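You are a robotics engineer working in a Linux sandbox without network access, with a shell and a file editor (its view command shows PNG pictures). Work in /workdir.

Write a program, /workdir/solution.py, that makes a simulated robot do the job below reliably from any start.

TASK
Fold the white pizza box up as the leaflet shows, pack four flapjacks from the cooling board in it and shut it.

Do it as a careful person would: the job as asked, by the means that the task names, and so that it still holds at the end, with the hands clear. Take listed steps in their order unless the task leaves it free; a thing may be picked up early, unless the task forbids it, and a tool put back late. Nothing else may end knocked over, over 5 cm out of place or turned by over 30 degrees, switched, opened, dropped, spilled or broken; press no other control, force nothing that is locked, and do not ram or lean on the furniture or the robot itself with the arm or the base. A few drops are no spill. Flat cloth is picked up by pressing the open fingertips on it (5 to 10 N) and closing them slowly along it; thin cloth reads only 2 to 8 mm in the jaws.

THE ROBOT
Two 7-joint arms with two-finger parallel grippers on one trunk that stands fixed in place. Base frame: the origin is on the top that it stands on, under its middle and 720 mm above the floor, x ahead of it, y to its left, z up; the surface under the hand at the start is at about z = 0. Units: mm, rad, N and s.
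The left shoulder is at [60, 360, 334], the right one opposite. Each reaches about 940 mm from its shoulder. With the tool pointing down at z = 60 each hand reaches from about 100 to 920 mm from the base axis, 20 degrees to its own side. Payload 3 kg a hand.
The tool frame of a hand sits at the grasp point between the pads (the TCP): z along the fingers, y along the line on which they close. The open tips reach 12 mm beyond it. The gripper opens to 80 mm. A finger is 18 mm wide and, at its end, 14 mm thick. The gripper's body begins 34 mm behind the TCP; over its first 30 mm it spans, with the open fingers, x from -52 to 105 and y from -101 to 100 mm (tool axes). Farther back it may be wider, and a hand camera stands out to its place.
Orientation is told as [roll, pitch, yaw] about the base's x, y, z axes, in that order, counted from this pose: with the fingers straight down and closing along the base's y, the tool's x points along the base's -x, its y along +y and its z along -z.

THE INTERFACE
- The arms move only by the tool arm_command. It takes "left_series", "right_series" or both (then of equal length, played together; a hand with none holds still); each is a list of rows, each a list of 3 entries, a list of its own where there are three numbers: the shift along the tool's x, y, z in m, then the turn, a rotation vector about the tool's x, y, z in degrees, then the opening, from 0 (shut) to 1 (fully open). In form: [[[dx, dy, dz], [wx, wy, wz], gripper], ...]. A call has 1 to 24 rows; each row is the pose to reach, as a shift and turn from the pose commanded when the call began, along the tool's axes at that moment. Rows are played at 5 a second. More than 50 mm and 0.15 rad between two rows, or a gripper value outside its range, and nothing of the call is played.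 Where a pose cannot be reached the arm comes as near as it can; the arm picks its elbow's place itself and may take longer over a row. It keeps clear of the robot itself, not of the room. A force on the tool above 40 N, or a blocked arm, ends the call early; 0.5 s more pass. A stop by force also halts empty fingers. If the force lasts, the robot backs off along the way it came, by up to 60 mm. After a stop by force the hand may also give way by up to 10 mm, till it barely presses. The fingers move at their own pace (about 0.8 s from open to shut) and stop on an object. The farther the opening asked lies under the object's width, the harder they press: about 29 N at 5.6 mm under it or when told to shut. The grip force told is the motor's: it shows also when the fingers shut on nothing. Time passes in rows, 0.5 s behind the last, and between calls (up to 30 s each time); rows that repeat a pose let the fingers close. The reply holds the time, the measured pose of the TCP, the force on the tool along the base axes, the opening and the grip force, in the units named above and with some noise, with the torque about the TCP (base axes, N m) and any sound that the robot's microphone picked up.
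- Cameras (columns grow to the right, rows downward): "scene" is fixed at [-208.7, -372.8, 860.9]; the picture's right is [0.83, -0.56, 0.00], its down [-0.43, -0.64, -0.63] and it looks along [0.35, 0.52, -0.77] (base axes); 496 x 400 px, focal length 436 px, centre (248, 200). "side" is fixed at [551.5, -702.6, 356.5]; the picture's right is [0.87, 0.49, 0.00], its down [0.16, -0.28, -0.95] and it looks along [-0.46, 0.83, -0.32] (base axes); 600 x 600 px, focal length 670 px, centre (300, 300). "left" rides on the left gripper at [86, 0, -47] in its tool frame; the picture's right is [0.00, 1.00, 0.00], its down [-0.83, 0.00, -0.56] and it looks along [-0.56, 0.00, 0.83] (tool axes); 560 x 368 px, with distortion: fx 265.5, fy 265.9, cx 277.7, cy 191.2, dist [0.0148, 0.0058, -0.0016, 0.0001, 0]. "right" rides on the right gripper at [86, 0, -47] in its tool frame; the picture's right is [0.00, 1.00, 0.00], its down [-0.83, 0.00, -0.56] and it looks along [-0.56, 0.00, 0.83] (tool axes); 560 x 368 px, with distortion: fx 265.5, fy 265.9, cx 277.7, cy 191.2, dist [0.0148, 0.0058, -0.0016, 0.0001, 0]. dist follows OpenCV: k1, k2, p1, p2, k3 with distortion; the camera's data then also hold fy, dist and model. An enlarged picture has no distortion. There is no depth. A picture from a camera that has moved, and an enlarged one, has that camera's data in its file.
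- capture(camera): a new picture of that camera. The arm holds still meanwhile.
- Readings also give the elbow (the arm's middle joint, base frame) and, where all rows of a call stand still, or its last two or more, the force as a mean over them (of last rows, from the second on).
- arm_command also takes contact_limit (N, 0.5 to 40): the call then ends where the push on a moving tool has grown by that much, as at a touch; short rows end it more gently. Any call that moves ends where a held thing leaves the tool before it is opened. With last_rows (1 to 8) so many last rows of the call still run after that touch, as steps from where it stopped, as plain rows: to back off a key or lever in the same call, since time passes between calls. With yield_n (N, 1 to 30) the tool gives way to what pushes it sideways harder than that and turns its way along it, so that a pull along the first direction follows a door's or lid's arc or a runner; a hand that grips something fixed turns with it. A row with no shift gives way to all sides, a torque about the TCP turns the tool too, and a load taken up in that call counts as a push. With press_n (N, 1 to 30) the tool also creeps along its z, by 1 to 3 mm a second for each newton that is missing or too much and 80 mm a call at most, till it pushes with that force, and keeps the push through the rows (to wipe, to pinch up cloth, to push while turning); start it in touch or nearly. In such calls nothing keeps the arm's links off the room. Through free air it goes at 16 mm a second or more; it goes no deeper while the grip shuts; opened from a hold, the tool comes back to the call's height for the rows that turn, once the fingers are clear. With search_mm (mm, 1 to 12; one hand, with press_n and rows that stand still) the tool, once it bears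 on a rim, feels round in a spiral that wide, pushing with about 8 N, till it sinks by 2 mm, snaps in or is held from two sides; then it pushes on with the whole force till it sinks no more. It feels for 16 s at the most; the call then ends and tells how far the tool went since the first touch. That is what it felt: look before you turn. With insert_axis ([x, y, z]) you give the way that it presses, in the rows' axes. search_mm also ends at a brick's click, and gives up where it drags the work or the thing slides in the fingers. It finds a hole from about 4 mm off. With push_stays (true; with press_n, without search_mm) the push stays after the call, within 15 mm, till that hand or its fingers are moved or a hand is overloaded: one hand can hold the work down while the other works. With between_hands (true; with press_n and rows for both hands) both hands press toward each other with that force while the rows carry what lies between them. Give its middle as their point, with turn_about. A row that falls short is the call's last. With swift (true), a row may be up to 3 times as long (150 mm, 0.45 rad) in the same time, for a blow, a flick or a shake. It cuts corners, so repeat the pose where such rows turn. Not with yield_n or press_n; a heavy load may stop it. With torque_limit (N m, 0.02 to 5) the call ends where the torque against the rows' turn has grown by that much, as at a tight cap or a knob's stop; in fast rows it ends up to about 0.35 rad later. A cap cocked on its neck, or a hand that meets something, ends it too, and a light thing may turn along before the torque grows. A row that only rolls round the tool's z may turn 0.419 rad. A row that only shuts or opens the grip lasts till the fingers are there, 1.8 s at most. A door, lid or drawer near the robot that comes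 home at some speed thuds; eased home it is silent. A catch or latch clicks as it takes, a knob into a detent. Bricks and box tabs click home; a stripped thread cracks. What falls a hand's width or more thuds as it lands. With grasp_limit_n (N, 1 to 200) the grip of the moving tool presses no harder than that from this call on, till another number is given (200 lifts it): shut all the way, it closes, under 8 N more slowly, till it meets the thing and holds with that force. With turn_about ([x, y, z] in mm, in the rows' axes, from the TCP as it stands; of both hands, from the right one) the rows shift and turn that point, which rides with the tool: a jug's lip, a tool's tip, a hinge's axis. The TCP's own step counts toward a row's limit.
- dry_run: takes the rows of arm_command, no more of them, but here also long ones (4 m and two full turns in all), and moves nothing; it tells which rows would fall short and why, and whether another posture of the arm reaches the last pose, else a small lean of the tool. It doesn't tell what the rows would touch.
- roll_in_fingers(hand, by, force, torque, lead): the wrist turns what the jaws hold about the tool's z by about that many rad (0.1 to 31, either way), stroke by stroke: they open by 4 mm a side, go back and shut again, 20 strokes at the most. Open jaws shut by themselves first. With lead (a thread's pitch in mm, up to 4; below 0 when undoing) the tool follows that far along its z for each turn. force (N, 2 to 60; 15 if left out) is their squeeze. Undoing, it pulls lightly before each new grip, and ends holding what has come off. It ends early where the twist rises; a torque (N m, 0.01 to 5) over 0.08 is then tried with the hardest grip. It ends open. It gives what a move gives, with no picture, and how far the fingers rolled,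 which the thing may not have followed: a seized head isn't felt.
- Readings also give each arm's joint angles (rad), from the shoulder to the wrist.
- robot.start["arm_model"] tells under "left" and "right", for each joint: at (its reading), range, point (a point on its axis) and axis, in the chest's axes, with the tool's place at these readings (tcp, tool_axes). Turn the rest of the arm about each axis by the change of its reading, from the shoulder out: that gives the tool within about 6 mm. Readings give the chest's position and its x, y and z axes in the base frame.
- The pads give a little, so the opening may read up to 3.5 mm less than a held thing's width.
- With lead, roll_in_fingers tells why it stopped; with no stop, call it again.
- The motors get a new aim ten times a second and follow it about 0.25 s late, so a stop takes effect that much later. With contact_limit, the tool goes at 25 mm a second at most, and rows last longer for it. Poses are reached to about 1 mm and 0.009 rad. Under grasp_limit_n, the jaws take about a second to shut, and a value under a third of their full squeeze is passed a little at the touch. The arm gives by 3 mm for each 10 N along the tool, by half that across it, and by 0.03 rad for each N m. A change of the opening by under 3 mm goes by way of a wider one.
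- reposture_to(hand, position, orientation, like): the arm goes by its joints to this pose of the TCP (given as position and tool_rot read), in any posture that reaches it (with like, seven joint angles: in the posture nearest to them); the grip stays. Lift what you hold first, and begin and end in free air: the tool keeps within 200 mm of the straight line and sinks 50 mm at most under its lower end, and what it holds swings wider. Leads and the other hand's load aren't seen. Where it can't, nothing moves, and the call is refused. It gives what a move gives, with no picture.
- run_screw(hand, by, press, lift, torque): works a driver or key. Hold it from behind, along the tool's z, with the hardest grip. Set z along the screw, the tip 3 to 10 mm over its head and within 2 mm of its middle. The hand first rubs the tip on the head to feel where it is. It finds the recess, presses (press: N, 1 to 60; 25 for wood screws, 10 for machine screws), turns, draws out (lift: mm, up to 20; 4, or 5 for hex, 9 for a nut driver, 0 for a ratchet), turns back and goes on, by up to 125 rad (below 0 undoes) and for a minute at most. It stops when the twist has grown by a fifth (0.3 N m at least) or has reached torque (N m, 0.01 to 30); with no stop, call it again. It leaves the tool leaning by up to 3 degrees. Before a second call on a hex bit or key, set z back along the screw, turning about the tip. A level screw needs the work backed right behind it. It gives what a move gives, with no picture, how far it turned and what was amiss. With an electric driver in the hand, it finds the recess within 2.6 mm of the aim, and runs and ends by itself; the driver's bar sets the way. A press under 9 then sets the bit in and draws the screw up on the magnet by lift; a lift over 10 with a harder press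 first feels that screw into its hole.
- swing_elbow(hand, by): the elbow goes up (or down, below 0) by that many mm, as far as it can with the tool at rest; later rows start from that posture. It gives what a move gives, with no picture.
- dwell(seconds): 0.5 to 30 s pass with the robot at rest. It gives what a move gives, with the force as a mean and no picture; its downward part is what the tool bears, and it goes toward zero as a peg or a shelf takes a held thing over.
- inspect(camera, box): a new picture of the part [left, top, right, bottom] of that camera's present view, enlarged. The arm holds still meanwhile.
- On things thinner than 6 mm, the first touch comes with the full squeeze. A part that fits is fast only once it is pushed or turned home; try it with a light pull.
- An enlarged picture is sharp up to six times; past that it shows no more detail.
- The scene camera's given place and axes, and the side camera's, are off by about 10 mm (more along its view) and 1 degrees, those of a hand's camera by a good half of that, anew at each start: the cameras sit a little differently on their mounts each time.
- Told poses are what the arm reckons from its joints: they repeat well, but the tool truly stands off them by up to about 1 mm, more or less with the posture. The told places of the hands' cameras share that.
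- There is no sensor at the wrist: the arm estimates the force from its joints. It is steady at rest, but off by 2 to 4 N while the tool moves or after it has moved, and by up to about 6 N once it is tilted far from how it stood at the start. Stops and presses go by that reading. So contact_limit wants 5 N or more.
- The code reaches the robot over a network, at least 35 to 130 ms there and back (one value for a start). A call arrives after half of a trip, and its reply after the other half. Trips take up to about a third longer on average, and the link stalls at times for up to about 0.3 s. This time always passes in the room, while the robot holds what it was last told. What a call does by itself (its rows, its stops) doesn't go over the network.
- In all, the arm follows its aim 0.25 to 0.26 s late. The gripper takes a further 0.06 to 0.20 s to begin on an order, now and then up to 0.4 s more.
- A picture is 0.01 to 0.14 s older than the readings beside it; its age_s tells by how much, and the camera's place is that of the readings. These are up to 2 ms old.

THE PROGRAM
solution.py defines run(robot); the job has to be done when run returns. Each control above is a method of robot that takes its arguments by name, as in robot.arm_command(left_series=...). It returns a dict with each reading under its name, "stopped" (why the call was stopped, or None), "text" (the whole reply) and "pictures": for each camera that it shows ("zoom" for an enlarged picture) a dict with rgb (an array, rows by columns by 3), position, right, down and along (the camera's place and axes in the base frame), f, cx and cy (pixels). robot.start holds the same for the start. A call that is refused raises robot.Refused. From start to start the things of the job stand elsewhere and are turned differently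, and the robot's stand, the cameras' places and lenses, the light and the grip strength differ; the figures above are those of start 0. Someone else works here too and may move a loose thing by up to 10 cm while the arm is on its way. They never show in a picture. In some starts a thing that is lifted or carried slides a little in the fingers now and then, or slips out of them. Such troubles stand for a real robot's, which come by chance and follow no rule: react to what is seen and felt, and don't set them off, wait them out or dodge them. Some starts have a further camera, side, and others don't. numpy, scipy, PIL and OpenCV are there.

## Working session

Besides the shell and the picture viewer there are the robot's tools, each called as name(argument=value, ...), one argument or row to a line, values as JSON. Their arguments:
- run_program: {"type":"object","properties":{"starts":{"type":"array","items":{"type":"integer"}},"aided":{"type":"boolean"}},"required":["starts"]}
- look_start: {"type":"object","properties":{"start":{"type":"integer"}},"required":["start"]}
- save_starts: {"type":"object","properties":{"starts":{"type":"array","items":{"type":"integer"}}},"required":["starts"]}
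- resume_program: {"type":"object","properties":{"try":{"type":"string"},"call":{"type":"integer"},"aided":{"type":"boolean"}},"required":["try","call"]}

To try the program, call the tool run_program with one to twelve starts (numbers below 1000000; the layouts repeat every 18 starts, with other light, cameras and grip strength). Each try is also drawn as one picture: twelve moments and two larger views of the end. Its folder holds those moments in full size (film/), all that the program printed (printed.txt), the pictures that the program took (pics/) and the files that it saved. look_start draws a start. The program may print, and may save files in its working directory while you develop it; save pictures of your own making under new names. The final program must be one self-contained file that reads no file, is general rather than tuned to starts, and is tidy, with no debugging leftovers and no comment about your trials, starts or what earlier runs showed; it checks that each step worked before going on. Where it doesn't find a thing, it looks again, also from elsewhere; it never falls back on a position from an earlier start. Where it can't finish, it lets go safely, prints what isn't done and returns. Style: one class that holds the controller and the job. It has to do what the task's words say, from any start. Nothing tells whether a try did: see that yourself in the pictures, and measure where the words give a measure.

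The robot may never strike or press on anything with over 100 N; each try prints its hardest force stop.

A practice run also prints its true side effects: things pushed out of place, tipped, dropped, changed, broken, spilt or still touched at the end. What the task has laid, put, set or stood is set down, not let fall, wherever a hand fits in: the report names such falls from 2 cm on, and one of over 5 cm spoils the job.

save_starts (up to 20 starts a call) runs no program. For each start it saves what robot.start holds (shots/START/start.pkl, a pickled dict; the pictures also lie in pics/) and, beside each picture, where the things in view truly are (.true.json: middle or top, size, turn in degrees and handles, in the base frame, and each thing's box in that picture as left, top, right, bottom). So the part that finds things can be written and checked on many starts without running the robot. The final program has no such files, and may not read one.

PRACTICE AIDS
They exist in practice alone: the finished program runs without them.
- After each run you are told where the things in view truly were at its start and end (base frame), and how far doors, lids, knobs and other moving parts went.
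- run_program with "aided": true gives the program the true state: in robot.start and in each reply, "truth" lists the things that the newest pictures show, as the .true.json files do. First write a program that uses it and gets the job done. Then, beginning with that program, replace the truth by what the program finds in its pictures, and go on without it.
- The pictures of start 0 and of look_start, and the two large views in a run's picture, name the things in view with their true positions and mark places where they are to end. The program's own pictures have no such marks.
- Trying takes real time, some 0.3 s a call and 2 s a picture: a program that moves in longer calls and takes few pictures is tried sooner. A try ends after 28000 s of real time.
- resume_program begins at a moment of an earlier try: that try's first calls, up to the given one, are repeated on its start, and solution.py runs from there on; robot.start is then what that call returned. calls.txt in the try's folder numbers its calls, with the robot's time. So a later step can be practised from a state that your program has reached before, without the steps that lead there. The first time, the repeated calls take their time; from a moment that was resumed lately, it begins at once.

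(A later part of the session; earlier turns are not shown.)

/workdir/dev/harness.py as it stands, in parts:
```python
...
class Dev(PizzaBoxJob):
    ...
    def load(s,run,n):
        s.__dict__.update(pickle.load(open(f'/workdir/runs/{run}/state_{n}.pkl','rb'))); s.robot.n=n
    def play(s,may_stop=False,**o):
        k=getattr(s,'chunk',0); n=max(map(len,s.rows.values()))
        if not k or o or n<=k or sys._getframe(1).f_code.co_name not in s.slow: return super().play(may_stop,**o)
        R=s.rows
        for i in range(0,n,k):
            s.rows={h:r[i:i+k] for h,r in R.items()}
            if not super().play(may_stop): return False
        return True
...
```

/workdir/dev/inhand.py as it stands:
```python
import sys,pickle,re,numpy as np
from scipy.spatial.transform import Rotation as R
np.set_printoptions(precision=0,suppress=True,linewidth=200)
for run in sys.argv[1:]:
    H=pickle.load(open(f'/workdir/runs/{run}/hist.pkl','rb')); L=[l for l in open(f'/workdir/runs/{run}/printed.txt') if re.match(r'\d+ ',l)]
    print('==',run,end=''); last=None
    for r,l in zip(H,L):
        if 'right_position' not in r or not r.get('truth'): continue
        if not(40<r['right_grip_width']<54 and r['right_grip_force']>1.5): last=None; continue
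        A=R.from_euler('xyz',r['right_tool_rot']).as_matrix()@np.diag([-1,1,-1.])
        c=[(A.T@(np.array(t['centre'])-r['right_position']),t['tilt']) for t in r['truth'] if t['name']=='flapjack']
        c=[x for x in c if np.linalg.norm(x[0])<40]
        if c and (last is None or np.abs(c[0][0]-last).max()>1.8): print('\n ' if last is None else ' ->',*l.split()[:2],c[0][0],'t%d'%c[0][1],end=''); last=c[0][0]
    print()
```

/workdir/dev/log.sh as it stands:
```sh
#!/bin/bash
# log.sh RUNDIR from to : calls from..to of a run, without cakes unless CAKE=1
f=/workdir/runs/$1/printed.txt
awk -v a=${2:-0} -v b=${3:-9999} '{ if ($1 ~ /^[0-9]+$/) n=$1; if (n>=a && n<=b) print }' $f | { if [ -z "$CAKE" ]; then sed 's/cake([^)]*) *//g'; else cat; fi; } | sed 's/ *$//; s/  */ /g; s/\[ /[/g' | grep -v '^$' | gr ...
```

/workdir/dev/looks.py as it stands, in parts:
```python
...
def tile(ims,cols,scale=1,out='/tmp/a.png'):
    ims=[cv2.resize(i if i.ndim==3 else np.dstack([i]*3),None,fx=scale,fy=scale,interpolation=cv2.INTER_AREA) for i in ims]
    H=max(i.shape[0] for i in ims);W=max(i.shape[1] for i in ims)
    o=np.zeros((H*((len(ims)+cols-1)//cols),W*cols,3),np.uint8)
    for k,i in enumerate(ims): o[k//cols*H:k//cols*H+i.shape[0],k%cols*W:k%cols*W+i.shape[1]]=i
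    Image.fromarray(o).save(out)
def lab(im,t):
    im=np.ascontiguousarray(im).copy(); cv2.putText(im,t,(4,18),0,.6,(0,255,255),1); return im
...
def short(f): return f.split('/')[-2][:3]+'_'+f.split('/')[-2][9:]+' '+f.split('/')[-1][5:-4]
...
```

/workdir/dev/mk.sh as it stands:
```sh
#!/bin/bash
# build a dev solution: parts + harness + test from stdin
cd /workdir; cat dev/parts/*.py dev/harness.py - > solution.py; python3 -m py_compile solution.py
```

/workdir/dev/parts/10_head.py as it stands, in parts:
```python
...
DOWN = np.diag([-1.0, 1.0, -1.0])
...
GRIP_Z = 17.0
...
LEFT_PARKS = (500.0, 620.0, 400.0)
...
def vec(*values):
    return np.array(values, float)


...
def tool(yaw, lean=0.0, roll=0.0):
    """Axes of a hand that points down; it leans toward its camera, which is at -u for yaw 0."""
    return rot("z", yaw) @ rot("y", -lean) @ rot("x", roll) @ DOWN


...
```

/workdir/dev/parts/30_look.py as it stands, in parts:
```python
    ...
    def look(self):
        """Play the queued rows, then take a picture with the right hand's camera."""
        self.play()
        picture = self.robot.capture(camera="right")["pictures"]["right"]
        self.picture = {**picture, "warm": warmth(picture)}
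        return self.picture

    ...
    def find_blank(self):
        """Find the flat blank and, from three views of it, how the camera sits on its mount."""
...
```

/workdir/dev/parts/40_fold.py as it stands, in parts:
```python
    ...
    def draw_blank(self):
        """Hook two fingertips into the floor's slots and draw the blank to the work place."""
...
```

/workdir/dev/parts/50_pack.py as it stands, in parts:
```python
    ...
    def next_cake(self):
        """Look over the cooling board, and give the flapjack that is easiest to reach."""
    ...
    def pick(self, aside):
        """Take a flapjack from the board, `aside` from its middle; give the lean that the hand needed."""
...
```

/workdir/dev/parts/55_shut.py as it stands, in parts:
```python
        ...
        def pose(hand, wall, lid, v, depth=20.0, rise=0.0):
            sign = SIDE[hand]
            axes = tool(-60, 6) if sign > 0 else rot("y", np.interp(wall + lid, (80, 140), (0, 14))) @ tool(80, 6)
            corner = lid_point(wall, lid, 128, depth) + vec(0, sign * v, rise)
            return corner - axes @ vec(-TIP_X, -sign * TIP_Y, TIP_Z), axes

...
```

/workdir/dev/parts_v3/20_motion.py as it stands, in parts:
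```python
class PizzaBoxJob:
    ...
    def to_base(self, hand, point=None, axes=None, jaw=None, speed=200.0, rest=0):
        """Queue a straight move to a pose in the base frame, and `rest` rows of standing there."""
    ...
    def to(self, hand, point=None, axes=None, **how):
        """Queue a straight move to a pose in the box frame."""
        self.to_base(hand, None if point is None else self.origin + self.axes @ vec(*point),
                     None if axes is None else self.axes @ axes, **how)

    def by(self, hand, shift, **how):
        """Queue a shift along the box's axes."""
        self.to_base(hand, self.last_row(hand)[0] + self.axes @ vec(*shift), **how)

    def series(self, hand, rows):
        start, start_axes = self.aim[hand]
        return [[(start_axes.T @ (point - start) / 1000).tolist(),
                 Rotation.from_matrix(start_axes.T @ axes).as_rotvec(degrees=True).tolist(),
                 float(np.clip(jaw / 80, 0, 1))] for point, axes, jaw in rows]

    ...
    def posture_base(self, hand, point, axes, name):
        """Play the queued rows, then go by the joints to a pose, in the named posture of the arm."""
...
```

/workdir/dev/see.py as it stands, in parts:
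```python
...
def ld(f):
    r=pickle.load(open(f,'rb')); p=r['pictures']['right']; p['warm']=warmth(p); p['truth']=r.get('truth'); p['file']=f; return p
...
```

```bash
cd /workdir/dev; for a in "18 251 266" "22 249 264" "25 247 262" "19 187 200"; do set -- $a; echo == $1; CAKE=1 ./log.sh 085_start$1 $2 $3 | grep -v survey | cut -c1-150; done
```

```text
== 18
251 pick t557 R[-230.9 325.8 24.6] F[1 1 0] w80.1
252 pick t560 R[-230.9 325.7 24.6] F[1 1 0] w51.0
253 pick t562 R[-230.9 325.5 54.5] F[-1 1 0] w51.0 cake(-232,336,48 y5 t0)
254 pick t564 R[-115.7 149.3 55.2] F[0 0 0] w51.0 cake(-117,160,49 y5 t0)
255 put t566 R[-0.3 124.3 67.1] F[-1 -1 1] w51.0 cake(0,134,60 y0 t4)
257 put t568 R[36.8 15.3 67.9] F[0 -1 1] w51.0 cake(37,25,61 y0 t4)
259 put t571 R[37. 14.7 23.1] F[0 0 0] w51.0 cake(38,24,16 y0 t5)
260 put t572 R[37. 14.7 23.1] F[0 -1 1] w59.0 cake(38,24,14 y-1 t0)
261 put t573 R[36.7 14.6 67.9] F[0 1 0] w59.0
 cakes [-34.4 26.7 0.6] [-33.9 -27.2 2.1] [36.7 18.7 -0.9] [37.5 -26.4 1. ]
STEP 14 lift the lid after call 264
265 fetch_left repo t580 L[170.1 729.7 399.7] F[0 -1 0] w24.2
266 fetch_left t585 L[-80.5 239.4 259.7] F[0 -1 1] w24.2
== 22
249 pick t533 R[-232.1 326. 24.8] F[-1 0 1] w80.0 head pan, tilt: [0.264, 1.19]
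250 pick t536 R[-232.1 325.9 24.7] F[-1 0 1] w50.8 head pan, tilt: [0.264, 1.19]
251 pick t537 R[-232. 324.9 54.5] F[-1 0 0] w50.2 cake(-233,335,49 y6 t0) head pan, tilt: [0.264, 1.19]
252 pick t540 R[-115.3 150.2 55.4] F[-1 1 -1] w50.2 cake(-116,160,49 y6 t0) head pan, tilt: [0.264, 1.19]
253 put t542 R[-0. 124.7 67.4] F[-2 1 -1] w50.2 cake(0,134,61 y0 t4) head pan, tilt: [0.264, 1.19]
255 put t544 R[36.5 15.6 66.9] F[-1 2 0] w50.2 cake(36,26,60 y0 t4) head pan, tilt: [0.264, 1.19]
257 put t546 R[37. 15. 22.7] F[-1 1 0] w50.2 cake(37,25,16 y0 t4) head pan, tilt: [0.264, 1.19]
258 put t547 R[37. 15. 22.7] F[-1 1 0] w57.4 bw=29 cake(37,25,14 y0 t0) head pan, tilt: [0.264, 1.19]
259 put t548 R[37. 14.8 67.4] F[-2 0 0] w57.4 head pan, tilt: [0.264, 1.19]
 cakes [36.8 -26.8 1.4] [36.3 25.2 1. ] [-36.1 26.6 0.9] [-35.2 -25.6 0.7]
STEP 14 lift the lid after call 262
263 fetch_left repo t555 L[170.1 729.9 400. ] F[1 2 1] w24.2 head pan, tilt: [0.264, 1.19]
264 fetch_left t560 L[-79.7 240.7 259.4] F[0 1 1] w24.2 head pan, tilt: [0.264, 1.19]
== 25
247 pick t524 R[-229.6 326.4 24.6] F[2 -4 2] w79.6
248 pick t527 R[-229.7 326.4 24.6] F[1 -4 2] w50.7
249 pick t528 R[-229.3 326. 54.7] F[2 -6 2] w50.7 cake(-229,337,48 y5 t0)
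250 pick t532 R[-114. 150.6 55.1] F[1 -4 2] w50.7 cake(-114,162,49 y5 t0)
251 put t533 R[0.1 124.7 67.3] F[1 -3 0] w50.7 cake(0,135,61 y0 t3)
253 put t535 R[36.5 15. 67.4] F[1 -4 -2] w50.7 cake(37,26,61 y0 t3)
255 put t538 R[37.3 15.1 23. ] F[2 -5 1] w50.7 cake(38,26,16 y0 t3)
256 put t539 R[37.3 15.1 23. ] F[2 -4 2] w57.7 cake(38,25,14 y0 t0)
257 put t540 R[37.1 14.8 67.7] F[2 -5 -1] w57.7
 cakes [-35.6 26.6 1.8] [35.2 20.8 -0.2] [-34.9 -26.6 0.8] [35.9 -24.9 -0.3]
STEP 14 lift the lid after call 260
261 fetch_left repo t547 L[175.1 729.4 400.2] F[-2 1 -2] w24.4
262 fetch_left t551 L[-78.3 241.1 260.2] F[0 1 -2] w24.4
== 19
187 pick t435 R[-127.4 334.1 25.1] F[0 -1 -1] w80.1
188 pick t438 R[-127.4 334.1 24.8] F[0 -1 -1] w50.6
189 pick t440 R[-127.7 333.7 54.9] F[-1 0 -1] w50.6 cake(-127,335,48 y0 t0)
190 pick t442 R[-116. 148.2 54.7] F[0 0 -1] w50.6 cake(-116,149,48 y0 t0)
191 put t443 R[0. 124.4 65.4] F[0 0 0] w50.6 cake(0,125,59 y0 t0)
193 put t446 R[-19.3 -26.6 65.4] F[1 0 -1] w50.6 cake(-19,-26,55 y0 t0)
195 put t448 R[-19.6 -26.1 21.2] F[-1 -1 3] w50.8 cake(-19,-25,13 y0 t0)
196 put t449 R[-19.6 -26. 20.5] F[0 -1 2] w58.7
197 put t450 R[-19.1 -26.1 64.9] F[-1 0 -1] w58.7
198 nudge t456 R[9.9 -26. 65.2] F[0 -1 -1] w0.0 cake(-35,-25,14 y0 t0)
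```

```bash
cd /workdir/dev; cat > /tmp/w.py <<'E'
import sys; sys.path.insert(0,'/workdir/dev')
from see import *
R='/workdir/runs/085_start'
fs=[R+'18/look_264_survey.pkl',R+'25/look_260_survey.pkl',R+'19/look_207_pick.pkl',R+'25/look_179_put.pkl',R+'19/look_192_put.pkl',R+'18/look_256_put.pkl']
ims=[]
for f in fs:
    p=ld(f); w=np.nan_to_num(p['warm']); ims.append(lab(cv2.applyColorMap(np.clip((w+.2)*120,0,255).astype(np.uint8),cv2.COLORMAP_TURBO)[...,::-1],short(f))); print(np.nanpercentile(p['warm'],(3,50,85,99))*100)
tile(ims,3,.9)
E
python3 /tmp/w.py
```

```text
[ 7.4 49.9 60.9 93.8]
[13.7 52.5 66.2 91.2]
[ 3.2 34.5 49.3 75.8]
[ 13.6  23.8  71.6 104.3]
[-7.3  3.5 45.9 83.6]
[ 4.9 21.3 68.5 98.4]
```

View /tmp/a.png

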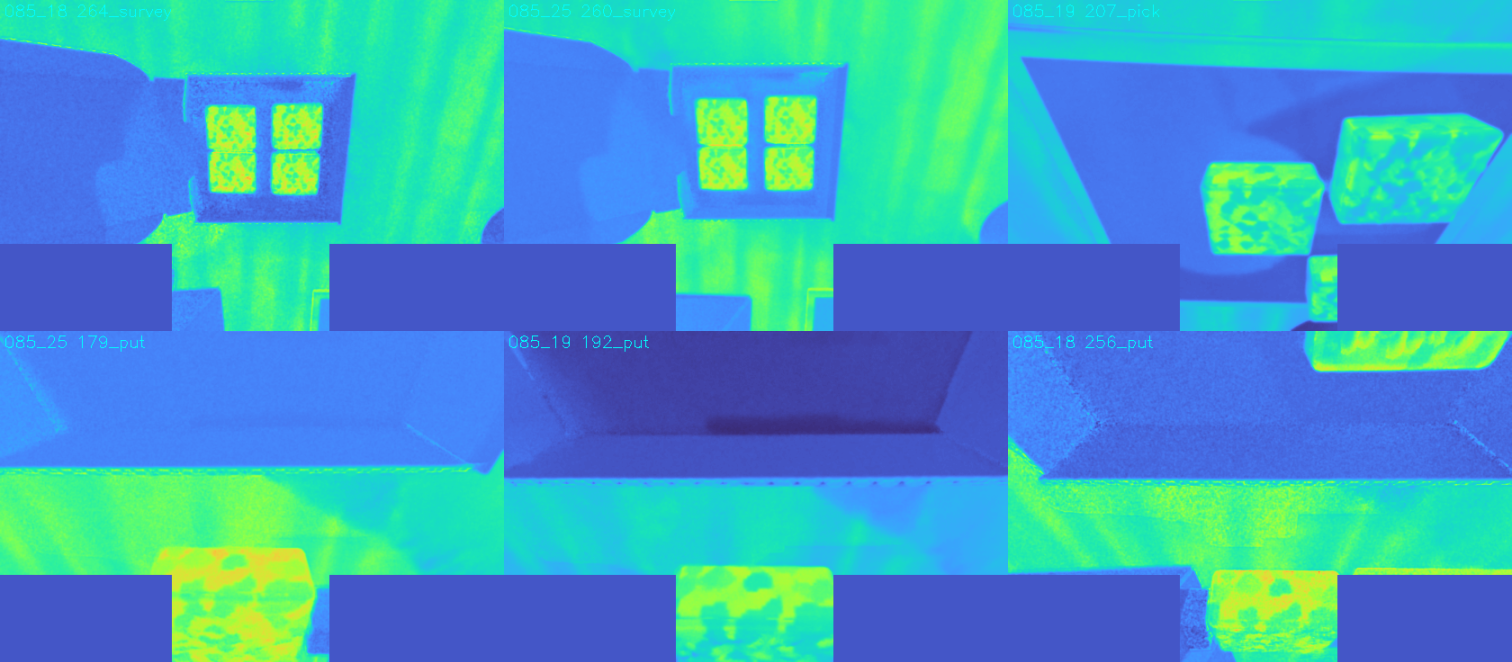

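```bash
cd /workdir/dev; ./mk.sh <<'E'
def test(j):
    j.robot.quiet=True
    j.find_blank(); j.draw_blank()
    x,y,z=j.pose('left')[0]
    j.to_base('left',(x-20,y,400),DOWN); j.to_base('left',LEFT_PARKS,DOWN); j.posture_base('left',LEFT_PARKS,DOWN,'parks')
    j.to_base('right',(440,-90,230),tool(90,-10)); j.posture_base('right',(440,-90,230),tool(90,-10),'looks')
    k=int(abs(j.mount[0])*1000)%3
    for x,y,z,yaw in ((300,40,0,(20,-30,40)[k]),(205,(78,82,50)[k],(8,8,0)[k],(-10,5,-20)[k])):
        lean=j.pick(vec(0,0,0))
        j.to_base('right',(x,y,55),tool(90+yaw,lean)); j.to_base('right',(x,y,z+GRIP_Z+1),speed=60,rest=1); j.play(); j.to('right',jaw=80); j.play(grasp_limit_n=200)
        j.by('right',(0,0,45)); j.look()
    j.next_cake(); j.to_base('right',(240,40,220),tool(90,-10)); j.look()
    j.to_base("right", (225, 70, 130), tool(90)); j.posture_base("right", (225, 70, 120), tool(90), "packs")
    if abs(j.pose('left')[0][0]-500)<5 and j.robot.start['truth'] and round(j.robot.start['truth'][0]['centre'][0])==168 and round(j.robot.start['truth'][0]['centre'][1])==-112:
        def ok(x,y,yaw,lean):
            A=tool(yaw,lean); r=j.robot.r.dry_run(right_series=j.series('right',[(vec(max(x,190),y,100),A,70),(vec(x,y,70),A,70),(vec(x,y,25),A,70)])); ok.r=r
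            return 'would fall short' not in r['text']
        ok(200,130,90,0); print(ok.r); ok(60,260,90,0); print(ok.r)
        for yaw,lean in((90,0),(90,15),(90,30),(180,0),(180,20),(135,0),(45,0),(135,20),(45,20)):
            o=[]
            for x in (50,100,150,200):
                a,b=120,312
                while b-a>6:
                    m=(a+b)//2
                    if ok(x,m,yaw,lean): a=m
                    else: b=m
                o.append(a)
            print(yaw,lean,o)
E
```

```text
(no output)
```

run_program(
  starts=[24,26,27,28,29],
  aided=true,
)

```text
start 24: the program ran to its end; ended at 84 s after 231 calls; force stops 0; side effects: none; picture: runs/086_start24/film.png
truly, at the start (base frame, mm): white pizza box middle [168.0, -112.0, 2.0], turned -92.0 degrees; flapjack middle [98.0, 226.0, 19.0], turned -84.0 degrees; white pizza box inside top [170.0, -113.0, 3.0], turned -92.0 degrees; flapjack middle [202.0, 134.0, 19.0], turned -83.0 degrees; flapjack middle [202.0, 226.0, 19.0], turned -91.0 degrees; flapjack middle [98.0, 134.0, 19.0], turned -87.0 degrees; leaflet middle [468.0, 291.0, 133.0], turned -98.0 degrees; light switch middle [739.0, 550.0, 430.0], turned to 8.0 degrees (shut -8.0, open 8.0); white pizza box left lid wing middle [370.0, -33.0, 2.0], turned to 0.0 degrees (shut 90.0, open 0.0); white pizza box lid flap middle [456.0, -122.0, 2.0], turned to 0.0 degrees (shut 90.0, open 0.0); white pizza box lid middle [365.0, -119.0, 2.0], turned to 0.0 degrees (shut 90.0, open 0.0)
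truly, at the end (base frame, mm): white pizza box middle [322.0, -112.0, 2.0], turned -90.0 degrees; flapjack middle [300.0, 39.0, 11.0], turned -120.0 degrees; white pizza box inside top [324.0, -112.0, 3.0], turned -90.0 degrees; flapjack middle [206.0, 79.0, 17.0], turned -86.0 degrees; flapjack middle [98.0, 134.0, 19.0], turned -87.0 degrees; flapjack middle [98.0, 226.0, 19.0], turned -84.0 degrees; white pizza box left front ear middle [221.0, -17.0, 2.0], turned to 0.1 degrees (shut 90.0, open 0.0); white pizza box left side middle [323.0, -17.0, 2.0], turned to 0.2 degrees (shut 90.0, open 0.0); cooling board middle [150.0, 180.0, 4.0], turned -90.0 degrees; white pizza box front wall middle [221.0, -112.0, 2.0], turned to 0.1 degrees (shut 90.0, open 0.0); white pizza box wall top middle [199.0, -112.0, 2.0], turned to -0.0 degrees (shut 90.0, open 0.0); white pizza box inner wall middle [177.0, -112.0, 2.0], turned to -0.0 degrees (shut 90.0, open 0.0); white pizza box left back ear middle [422.0, -17.0, 2.0], turned to 0.1 degrees (shut 90.0, open 0.0); light switch middle [739.0, 550.0, 430.0], turned to 8.0 degrees (shut -8.0, open 8.0); white pizza box back wall middle [423.0, -113.0, 2.0], turned to -0.0 degrees (shut 90.0, open 0.0); white pizza box right front ear middle [220.0, -207.0, 2.0], turned to 0.1 degrees (shut 90.0, open 0.0)
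truly, parts that move: light switch turns from -8 (shut) to 8 (open) degrees: 8 at the start, 8 to 8 on the way, 8 at the end; white pizza box left lid wing turns from 90 (shut) to 0 (open) degrees: 0 at the start, 0 to 0 on the way, 0 at the end; white pizza box lid flap turns from 90 (shut) to 0 (open) degrees: 0 at the start, 0 to 0 on the way, 0 at the end; white pizza box lid turns from 90 (shut) to 0 (open) degrees: 0 at the start, 0 to 0 on the way, 0 at the end; white pizza box back wall turns from 90 (shut) to 0 (open) degrees: -0 at the start, -0 to -0 on the way, -0 at the end; white pizza box left back ear turns from 90 (shut) to 0 (open) degrees: 0 at the start, 0 to 0.1 on the way, 0.1 at the end; white pizza box right lid wing turns from 90 (shut) to 0 (open) degrees: 0 at the start, 0 to 0 on the way, 0 at the end; white pizza box right back ear turns from 90 (shut) to 0 (open) degrees: 0 at the start, 0 to 0.2 on the way, 0.2 at the end

start 26: the program ran to its end; ended at 59 s after 36 calls; force stops 0; side effects: none; picture: runs/086_start26/film.png
truly, at the start (base frame, mm): white pizza box middle [158.0, -114.0, 2.0], turned -93.0 degrees; flapjack middle [202.0, 226.0, 19.0], turned -91.0 degrees; white pizza box inside top [159.0, -114.0, 3.0], turned -93.0 degrees; flapjack middle [98.0, 226.0, 19.0], turned -84.0 degrees; flapjack middle [202.0, 134.0, 19.0], turned -83.0 degrees; flapjack middle [98.0, 134.0, 19.0], turned -87.0 degrees; leaflet middle [430.0, 280.0, 133.0], turned -90.0 degrees; white pizza box left lid wing middle [361.0, -38.0, 2.0], turned to 0.0 degrees (shut 90.0, open 0.0); white pizza box lid flap middle [445.0, -129.0, 2.0], turned to 0.0 degrees (shut 90.0, open 0.0); white pizza box lid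 middle [354.0, -124.0, 2.0], turned to 0.0 degrees (shut 90.0, open 0.0); white pizza box left back ear middle [262.0, -24.0, 2.0], turned to 0.0 degrees (shut 90.0, open 0.0)
truly, at the end (base frame, mm): white pizza box middle [322.0, -112.0, 2.0], turned -90.0 degrees; flapjack middle [300.0, 39.0, 11.0], turned -70.0 degrees; white pizza box inside top [323.0, -112.0, 3.0], turned -90.0 degrees; flapjack middle [98.0, 226.0, 19.0], turned -84.0 degrees; flapjack middle [202.0, 226.0, 19.0], turned -91.0 degrees; flapjack middle [98.0, 134.0, 19.0], turned -87.0 degrees; white pizza box left side middle [322.0, -16.0, 2.0], turned to 0.2 degrees (shut 90.0, open 0.0); white pizza box left front ear middle [220.0, -16.0, 2.0], turned to 0.1 degrees (shut 90.0, open 0.0); white pizza box left back ear middle [422.0, -17.0, 2.0], turned to 0.1 degrees (shut 90.0, open 0.0); white pizza box front wall middle [221.0, -112.0, 2.0], turned to 0.1 degrees (shut 90.0, open 0.0); white pizza box wall top middle [198.0, -112.0, 2.0], turned to -0.0 degrees (shut 90.0, open 0.0); white pizza box inner wall middle [176.0, -112.0, 2.0], turned to -0.0 degrees (shut 90.0, open 0.0); white pizza box back wall middle [422.0, -112.0, 2.0], turned to -0.0 degrees (shut 90.0, open 0.0); cooling board middle [150.0, 180.0, 4.0], turned -90.0 degrees; white pizza box left lid wing middle [521.0, -26.0, 2.0], turned to 0.0 degrees (shut 90.0, open 0.0); white pizza box right side middle [322.0, -207.0, 2.0], turned to 0.1 degrees (shut 90.0, open 0.0)
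truly, parts that move: white pizza box left lid wing turns from 90 (shut) to 0 (open) degrees: 0 at the start, 0 to 0 on the way, 0 at the end; white pizza box lid flap turns from 90 (shut) to 0 (open) degrees: 0 at the start, 0 to 0 on the way, 0 at the end; white pizza box lid turns from 90 (shut) to 0 (open) degrees: 0 at the start, 0 to 0 on the way, 0 at the end; white pizza box left back ear turns from 90 (shut) to 0 (open) degrees: 0 at the start, 0 to 0.1 on the way, 0.1 at the end; white pizza box back wall turns from 90 (shut) to 0 (open) degrees: -0 at the start, -0 to -0 on the way, -0 at the end; white pizza box right lid wing turns from 90 (shut) to 0 (open) degrees: 0 at the start, 0 to 0 on the way, 0 at the end; white pizza box right back ear turns from 90 (shut) to 0 (open) degrees: 0 at the start, 0 to 0.1 on the way, 0.1 at the end; white pizza box left side turns from 90 (shut) to 0 (open) degrees: 0 at the start, 0 to 0.2 on the way, 0.2 at the end

start 27: the program ran to its end; ended at 61 s after 36 calls; force stops 0; side effects: none; picture: runs/086_start27/film.png
truly, at the start (base frame, mm): white pizza box middle [188.0, -117.0, 2.0], turned -91.0 degrees; flapjack middle [98.0, 226.0, 19.0], turned -84.0 degrees; white pizza box inside top [190.0, -117.0, 3.0], turned -91.0 degrees; flapjack middle [202.0, 226.0, 19.0], turned -91.0 degrees; flapjack middle [202.0, 134.0, 19.0], turned -83.0 degrees; flapjack middle [98.0, 134.0, 19.0], turned -87.0 degrees; leaflet middle [460.0, 299.0, 133.0], turned -95.0 degrees; white pizza box lid flap middle [475.0, -122.0, 2.0], turned to 0.0 degrees (shut 90.0, open 0.0); light switch middle [739.0, 550.0, 430.0], turned to 8.0 degrees (shut -8.0, open 8.0); white pizza box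 lid middle [384.0, -120.0, 2.0], turned to 0.0 degrees (shut 90.0, open 0.0); white pizza box left lid wing middle [389.0, -34.0, 2.0], turned to 0.0 degrees (shut 90.0, open 0.0); white pizza box right lid wing middle [385.0, -207.0, 2.0], turned to 0.0 degrees (shut 90.0, open 0.0); white pizza box back wall middle [289.0, -118.0, 2.0], turned to -0.0 degrees (shut 90.0, open 0.0); white pizza box left back ear middle [290.0, -23.0, 2.0], turned to 0.0 degrees (shut 90.0, open 0.0); white pizza box right back ear middle [286.0, -214.0, 2.0], turned to 0.0 degrees (shut 90.0, open 0.0)
truly, at the end (base frame, mm): white pizza box middle [321.0, -111.0, 2.0], turned -90.0 degrees; flapjack middle [211.0, 69.0, 16.0], turned -82.0 degrees; white pizza box inside top [323.0, -111.0, 3.0], turned -90.0 degrees; flapjack middle [189.0, 140.0, 19.0], turned -86.0 degrees; flapjack middle [98.0, 134.0, 19.0], turned -87.0 degrees; flapjack middle [98.0, 226.0, 19.0], turned -84.0 degrees; cooling board middle [150.0, 180.0, 4.0], turned -90.0 degrees; light switch middle [739.0, 550.0, 430.0], turned to 8.0 degrees (shut -8.0, open 8.0); white pizza box left front ear middle [220.0, -16.0, 2.0], turned to 0.1 degrees (shut 90.0, open 0.0); leaflet middle [460.0, 299.0, 133.0], turned -95.0 degrees; white pizza box left side middle [321.0, -15.0, 2.0], turned to 0.2 degrees (shut 90.0, open 0.0); white pizza box left back ear middle [421.0, -16.0, 2.0], turned to 0.0 degrees (shut 90.0, open 0.0); white pizza box wall top middle [198.0, -111.0, 2.0], turned to -0.0 degrees (shut 90.0, open 0.0); white pizza box front wall middle [221.0, -111.0, 2.0], turned to 0.1 degrees (shut 90.0, open 0.0); white pizza box inner wall middle [176.0, -111.0, 2.0], turned to -0.0 degrees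 (shut 90.0, open 0.0); white pizza box back wall middle [422.0, -111.0, 2.0], turned to -0.0 degrees (shut 90.0, open 0.0)
truly, parts that move: white pizza box lid flap turns from 90 (shut) to 0 (open) degrees: 0 at the start, 0 to 0 on the way, 0 at the end; light switch turns from -8 (shut) to 8 (open) degrees: 8 at the start, 8 to 8 on the way, 8 at the end; white pizza box lid turns from 90 (shut) to 0 (open) degrees: 0 at the start, 0 to 0 on the way, 0 at the end; white pizza box left lid wing turns from 90 (shut) to 0 (open) degrees: 0 at the start, 0 to 0 on the way, 0 at the end; white pizza box right lid wing turns from 90 (shut) to 0 (open) degrees: 0 at the start, 0 to 0 on the way, 0 at the end; white pizza box back wall turns from 90 (shut) to 0 (open) degrees: -0 at the start, -0 to -0 on the way, -0 at the end; white pizza box left back ear turns from 90 (shut) to 0 (open) degrees: 0 at the start, 0 to 0 on the way, 0 at the end; white pizza box right back ear turns from 90 (shut) to 0 (open) degrees: 0 at the start, 0 to 0.1 on the way, 0.1 at the end

start 28: the program ran to its end; ended at 17 s after 10 calls; force stops 1, the hardest at 40 N; side effects: bake box is still touched; picture: runs/086_start28/film.png
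truly, at the start (base frame, mm): white pizza box middle [159.0, -128.0, 2.0], turned -92.0 degrees; flapjack middle [98.0, 134.0, 19.0], turned -87.0 degrees; white pizza box inside top [160.0, -128.0, 3.0], turned -92.0 degrees; flapjack middle [202.0, 134.0, 19.0], turned -83.0 degrees; flapjack middle [202.0, 226.0, 19.0], turned -91.0 degrees; flapjack middle [98.0, 226.0, 19.0], turned -84.0 degrees; leaflet middle [459.0, 318.0, 133.0], turned -96.0 degrees; white pizza box lid flap middle [446.0, -136.0, 2.0], turned to 0.0 degrees (shut 90.0, open 0.0); white pizza box left lid wing middle [360.0, -47.0, 2.0], turned to 0.0 degrees (shut 90.0, open 0.0); white pizza box lid middle [355.0, -133.0, 2.0], turned to 0.0 degrees (shut 90.0, open 0.0); light switch middle [739.0, 550.0, 430.0], turned to 8.0 degrees (shut -8.0, open 8.0)
truly, at the end (base frame, mm): white pizza box middle [194.0, -126.0, 2.0], turned -91.0 degrees; flapjack middle [98.0, 134.0, 19.0], turned -87.0 degrees; white pizza box inside top [196.0, -126.0, 3.0], turned -91.0 degrees; flapjack middle [202.0, 134.0, 19.0], turned -83.0 degrees; flapjack middle [202.0, 226.0, 19.0], turned -91.0 degrees; flapjack middle [98.0, 226.0, 19.0], turned -84.0 degrees; white pizza box front wall middle [94.0, -124.0, 2.0], turned to 0.5 degrees (shut 90.0, open 0.0); white pizza box wall top middle [71.0, -123.0, 2.0], turned to -0.0 degrees (shut 90.0, open 0.0); white pizza box inner wall middle [49.0, -123.0, 2.0], turned to -0.0 degrees (shut 90.0, open 0.0); white pizza box left front ear middle [95.0, -28.0, 2.0], turned to 0.6 degrees (shut 90.0, open 0.0); white pizza box right front ear middle [90.0, -219.0, 2.0], turned to 0.0 degrees (shut 90.0, open 0.0); white pizza box left side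 middle [197.0, -31.0, 2.0], turned to 0.1 degrees (shut 90.0, open 0.0); white pizza box right side middle [192.0, -222.0, 2.0], turned to 0.1 degrees (shut 90.0, open 0.0); white pizza box back wall middle [295.0, -129.0, 2.0], turned to -0.0 degrees (shut 90.0, open 0.0); white pizza box left back ear middle [297.0, -33.0, 2.0], turned to 0.1 degrees (shut 90.0, open 0.0); white pizza box right back ear middle [292.0, -224.0, 2.0], turned to 0.0 degrees (shut 90.0, open 0.0)
truly, parts that move: white pizza box lid flap turns from 90 (shut) to 0 (open) degrees: 0 at the start, 0 to 0 on the way, 0 at the end; white pizza box left lid wing turns from 90 (shut) to 0 (open) degrees: 0 at the start, 0 to 0 on the way, 0 at the end; white pizza box lid turns from 90 (shut) to 0 (open) degrees: 0 at the start, 0 to 0 on the way, 0 at the end; light switch turns from -8 (shut) to 8 (open) degrees: 8 at the start, 8 to 8 on the way, 8 at the end; white pizza box left back ear turns from 90 (shut) to 0 (open) degrees: 0 at the start, 0 to 0.1 on the way, 0.1 at the end; white pizza box back wall turns from 90 (shut) to 0 (open) degrees: -0 at the start, -0 to -0 on the way, -0 at the end; white pizza box right lid wing turns from 90 (shut) to 0 (open) degrees: 0 at the start, 0 to 0 on the way, 0 at the end; white pizza box right back ear turns from 90 (shut) to 0 (open) degrees: 0 at the start, 0 to 0 on the way, 0 at the end

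start 29: the program ran to its end; ended at 57 s after 36 calls; force stops 0; side effects: none; picture: runs/086_start29/film.png
truly, at the start (base frame, mm): white pizza box middle [201.0, -111.0, 2.0], turned -90.0 degrees; flapjack middle [202.0, 226.0, 19.0], turned -91.0 degrees; white pizza box inside top [203.0, -111.0, 3.0], turned -90.0 degrees; flapjack middle [98.0, 226.0, 19.0], turned -84.0 degrees; flapjack middle [202.0, 134.0, 19.0], turned -83.0 degrees; flapjack middle [98.0, 134.0, 19.0], turned -87.0 degrees; leaflet middle [453.0, 307.0, 133.0], turned -91.0 degrees; white pizza box lid flap middle [488.0, -109.0, 2.0], turned to 0.0 degrees (shut 90.0, open 0.0); light switch middle [739.0, 550.0, 430.0], turned to 8.0 degrees (shut -8.0, open 8.0); white pizza box left lid wing middle [399.0, -23.0, 2.0], turned to 0.0 degrees (shut 90.0, open 0.0); white pizza box lid middle [397.0, -110.0, 2.0], turned to 0.0 degrees (shut 90.0, open 0.0); white pizza box right lid wing middle [401.0, -196.0, 2.0], turned to 0.0 degrees (shut 90.0, open 0.0); white pizza box left back ear middle [300.0, -15.0, 2.0], turned to 0.0 degrees (shut 90.0, open 0.0); white pizza box back wall middle [302.0, -110.0, 2.0], turned to -0.0 degrees (shut 90.0, open 0.0)
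truly, at the end (base frame, mm): white pizza box middle [321.0, -113.0, 2.0], turned -90.0 degrees; flapjack middle [300.0, 40.0, 11.0], turned -50.0 degrees; white pizza box inside top [323.0, -113.0, 3.0], turned -90.0 degrees; flapjack middle [98.0, 226.0, 19.0], turned -84.0 degrees; flapjack middle [202.0, 226.0, 19.0], turned -91.0 degrees; flapjack middle [98.0, 134.0, 19.0], turned -87.0 degrees; cooling board middle [150.0, 180.0, 4.0], turned -90.0 degrees; light switch middle [739.0, 550.0, 430.0], turned to 8.0 degrees (shut -8.0, open 8.0); white pizza box left front ear middle [220.0, -16.0, 2.0], turned to 0.1 degrees (shut 90.0, open 0.0); leaflet middle [453.0, 307.0, 133.0], turned -91.0 degrees; white pizza box left side middle [322.0, -17.0, 2.0], turned to 0.0 degrees (shut 90.0, open 0.0); white pizza box left back ear middle [422.0, -18.0, 2.0], turned to 0.1 degrees (shut 90.0, open 0.0); white pizza box wall top middle [198.0, -112.0, 2.0], turned to -0.0 degrees (shut 90.0, open 0.0); white pizza box front wall middle [220.0, -112.0, 2.0], turned to 0.1 degrees (shut 90.0, open 0.0); white pizza box inner wall middle [176.0, -112.0, 2.0], turned to -0.0 degrees (shut 90.0, open 0.0); white pizza box back wall middle [422.0, -113.0, 2.0], turned to -0.0 degrees (shut 90.0, open 0.0)
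truly, parts that move: white pizza box lid flap turns from 90 (shut) to 0 (open) degrees: 0 at the start, 0 to 0 on the way, 0 at the end; light switch turns from -8 (shut) to 8 (open) degrees: 8 at the start, 8 to 8 on the way, 8 at the end; white pizza box left lid wing turns from 90 (shut) to 0 (open) degrees: 0 at the start, 0 to 0 on the way, 0 at the end; white pizza box lid turns from 90 (shut) to 0 (open) degrees: 0 at the start, 0 to 0 on the way, 0 at the end; white pizza box right lid wing turns from 90 (shut) to 0 (open) degrees: 0 at the start, 0 to 0 on the way, 0 at the end; white pizza box left back ear turns from 90 (shut) to 0 (open) degrees: 0 at the start, 0 to 0.1 on the way, 0.1 at the end; white pizza box back wall turns from 90 (shut) to 0 (open) degrees: -0 at the start, -0 to -0 on the way, -0 at the end; white pizza box right back ear turns from 90 (shut) to 0 (open) degrees: 0 at the start, 0 to 0 on the way, 0 at the end
```

```bash
cd /workdir/dev; grep -v cakes ../runs/086_start24/printed.txt | sed 's/ *$//' | cut -c1-420; grep -h Trouble ../runs/086_start2[6-9]/printed.txt | cut -c1-200; python3 inhand.py 086_start27; cat > /tmp/w.py <<'E'
import sys; sys.path.insert(0,'/workdir/dev')
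from see import *
ims=[]
def tex(p,level=21):
    s=p['f']/(p['position'][2]-level)
    g=cv2.GaussianBlur(np.log(p['rgb'][...,1].astype(np.float32)+8),(0,0),max(.7,.8*s))
    gx,gy=np.gradient(g); B=lambda a:cv2.GaussianBlur(a,(0,0),3*s)
    a,b,c=B(gx*gx),B(gx*gy),B(gy*gy); l=(a+c)/2-np.sqrt((a-c)**2/4+b*b)
    return np.sqrt(np.maximum(l,0))*s
cm=lambda x:cv2.applyColorMap(np.clip(x,0,255).astype(np.uint8),cv2.COLORMAP_TURBO)[...,::-1]
for s,i in((24,2),(26,2),(27,2),(29,2),(29,0)):
    f=sorted(glob.glob(f'/workdir/runs/086_start{s}/look_*test.pkl'))[i]; p=ld(f)
    ims+=[lab(p['rgb'],short(f)),cm((np.nan_to_num(p['warm'])+.2)*150),cm(tex(p)*8000)]
tile(ims,3,.75)
E
python3 /tmp/w.py
```

```text
{'stopped': None, 'text': 'every row is in reach', 'every row is in reach': '', 'truth': [{'name': 'white pizza box', 'centre': [322.0, -112.0, 2.0], 'size': [153.0, 163.0, 3.0], 'yaw': -90.0, 'tilt': 0, 'foot_top_z': [0.0, 3.0]}, {'name': 'flapjack', 'centre': [300.0, 39.0, 11.0], 'size': [46.0, 52.0, 21.0], 'yaw': -120.0, 'tilt': 0, 'foot_top_z': [0.0, 21.0]}, {'name': 'white pizza box inside', 'top': [324.0, -112.
{'stopped': None, 'text': "right hand would fall short: row 1, 2, 3 (row 1: the arm would meet the robot's body; short by 17.0 mm and 0.0 rad; no clear posture reaches the last pose from here)", 'right hand would fall short': "row 1, 2, 3 (row 1: the arm would meet the robot's body; short by 17.0 mm and 0.0 rad; no clear posture reaches the last pose from here)", 'truth': [{'name': 'white pizza box', 'centre': [322.0
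90 0 [204, 204, 234, 246]
90 15 [216, 216, 246, 258]
90 30 [234, 234, 246, 270]
180 0 [156, 156, 180, 252]
180 20 [156, 162, 210, 306]
135 0 [174, 204, 228, 252]
45 0 [174, 174, 180, 204]
135 20 [198, 222, 252, 306]
45 20 [186, 186, 186, 210]

    raise Trouble("the flapjack is no longer where it was seen")
<run_path>.Trouble: the flapjack is no longer where it was seen
    raise Trouble("the flapjack is no longer where it was seen")
<run_path>.Trouble: the flapjack is no longer where it was seen
    raise Trouble(f"the {' and '.join(parts)} hand was held up: {stop}")
<run_path>.Trouble: the right hand was held up: stopped in row 13 (right hand): the force on the tool passed its limit at 40 N (the readings are from after the stop); the commanded pose is now the mea
    raise Trouble("the flapjack is no longer where it was seen")
<run_path>.Trouble: the flapjack is no longer where it was seen
== 086_start27Traceback (most recent call last):
  File "/tmp/w.py", line 12, in <module>
    f=sorted(glob.glob(f'/workdir/runs/086_start{s}/look_*test.pkl'))[i]; p=ld(f)
      ~~~~~~~~~~~~~~~~~~~~~~~~~~~~~~~~~~~~~~~~~~~~~~~~~~~~~~~~~~~~~~~^^^
IndexError: list index out of range
```

View /tmp/a.png

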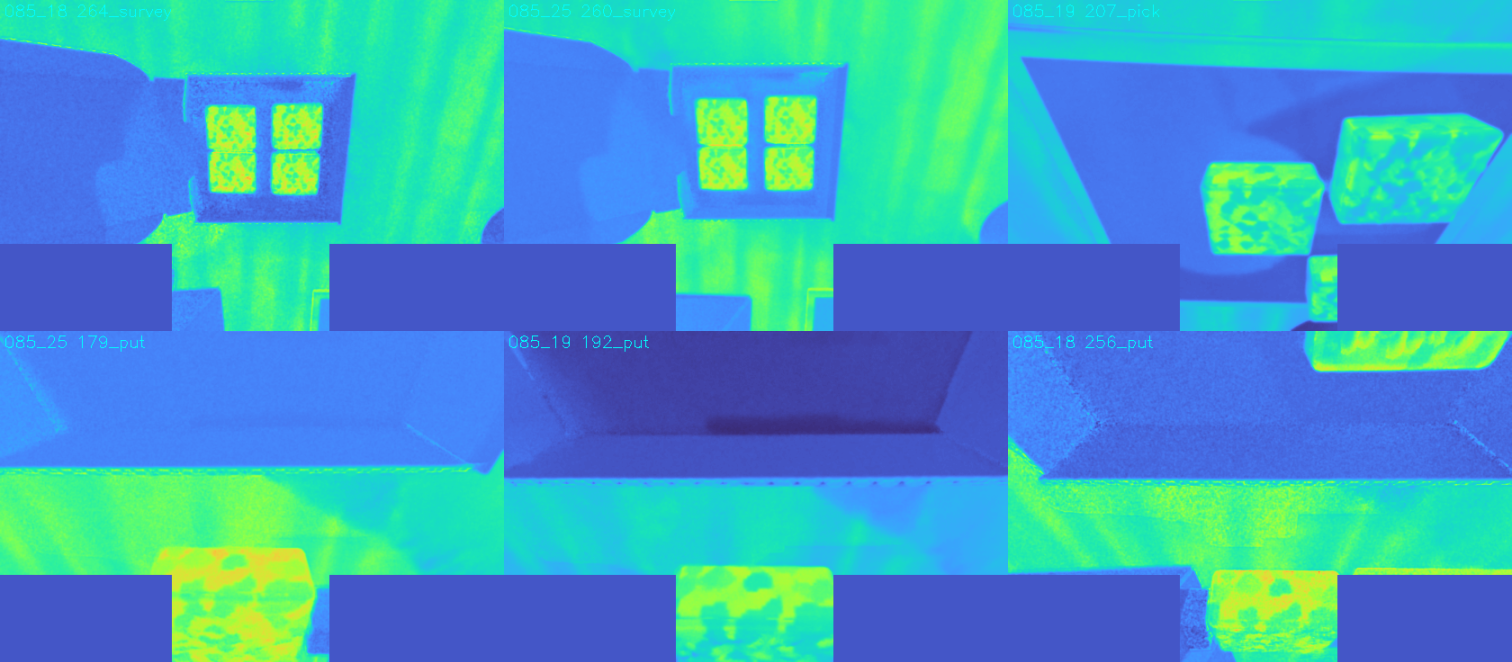

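```bash
cd /workdir/dev; for s in 26 27 29; do ls ../runs/086_start$s | grep look | tail -n +4 | tr '\n' ' '; echo; grep " cakes" ../runs/086_start$s/printed.txt | sed 's/  */ /g'; done; python3 - <<'E'
import pickle
H=pickle.load(open('/workdir/runs/086_start27/hist.pkl','rb'))
for i,r in enumerate(H[20:31]):
    print(i+21,r.get('right_position'),r.get('right_grip_width'),[(*t['centre'],t['tilt']) for t in r['truth'] if t['name']=='flapjack' and t['centre'][0]>120],r['stopped'],[l for l in r['text'].split('\n') if 'heard' in l])
E
sed -i "s/for s,i in.*/for s,i in((24,-1),(24,-3),(26,-2),(26,-1),(27,-2),(29,-1)):/; s/look_\*test.pkl/look_*.pkl/" /tmp/w.py; sed -i 's/tile(ims,3,.75)/tile(ims,3,.65)/' /tmp/w.py; python3 /tmp/w.py
```

```text
look_018_next_cake.pkl look_022_pick.pkl look_030_test.pkl look_032_next_cake.pkl look_036_pick.pkl 
 cakes [202.2 135.6 8. 7.2] [ 99. 135.9 8. 3. ] [202.4 227.4 8. -0.6] [ 98.8 228.1 8. 6.3]
 cakes [202.2 136.1 8. 7.2]
 cakes [ 98.6 135.2 8. 3.1] [201.9 226.8 8. -0.7] [ 98.4 227.1 8. 6.4] [295. 41.5 8. 18.6]
 cakes
look_017_next_cake.pkl look_021_pick.pkl look_030_test.pkl look_032_next_cake.pkl look_036_pick.pkl 
 cakes [202.1 133.8 8. 7.3] [202.3 225.8 8. -0.8] [ 98.4 134.3 8. 2.9] [ 98.5 226.8 8. 6.4]
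 cakes [202. 134.6 8. 7. ]
 cakes [202.1 225.7 8. -0.6] [ 98.2 134.5 8. 2.8] [ 98.2 226.9 8. 6.3]
 cakes
look_018_next_cake.pkl look_022_pick.pkl look_030_test.pkl look_032_next_cake.pkl look_036_pick.pkl 
 cakes [201.2 134. 8. 6.7] [201.3 225.7 8. -0.9] [ 97.7 134.3 8. 3.2] [ 97.5 226.8 8. 6.4]
 cakes [202.1 134.4 8. 7. ]
 cakes [202.1 225.3 8. -0.6] [ 98.6 134. 8. 3.1] [ 98.3 226.4 8. 6.5]
 cakes
21 None None [(202.0, 226.0, 19.0, 0), (202.0, 134.0, 19.0, 0)] None []
22 [201.4, 133.9, 25.2] 80.0 [(202.0, 226.0, 19.0, 0), (202.0, 134.0, 19.0, 0)] None []
23 [202.0, 133.3, 25.0] 50.4 [(202.0, 226.0, 19.0, 0), (202.0, 134.0, 19.0, 0)] None []
24 [201.6, 133.4, 54.7] 50.4 [(202.0, 226.0, 19.0, 0), (201.0, 134.0, 48.0, 0)] None []
25 [214.7, 39.4, 55.0] 34.0 [(211.0, 69.0, 16.0, 11), (202.0, 226.0, 19.0, 0)] stopped in row 5 (right hand): the held thing left the tool; the commanded pose is now the measured one []
26 [215.3, 40.4, 55.0] 22.0 [(211.0, 69.0, 16.0, 11), (202.0, 226.0, 19.0, 0)] None []
27 [300.0, 40.5, 18.1] 0.0 [(211.0, 69.0, 16.0, 11), (202.0, 226.0, 19.0, 0)] None []
28 [300.0, 40.5, 18.1] 79.6 [(211.0, 69.0, 16.0, 11), (202.0, 226.0, 19.0, 0)] None []
29 [299.6, 39.8, 62.6] 79.6 [(211.0, 69.0, 16.0, 11), (202.0, 226.0, 19.0, 0)] None []
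30 None None [(211.0, 69.0, 16.0, 11), (202.0, 226.0, 19.0, 0)] None []
31 [199.1, 110.5, 189.9] 79.6 [(211.0, 69.0, 16.0, 11), (202.0, 226.0, 19.0, 0)] None []
```

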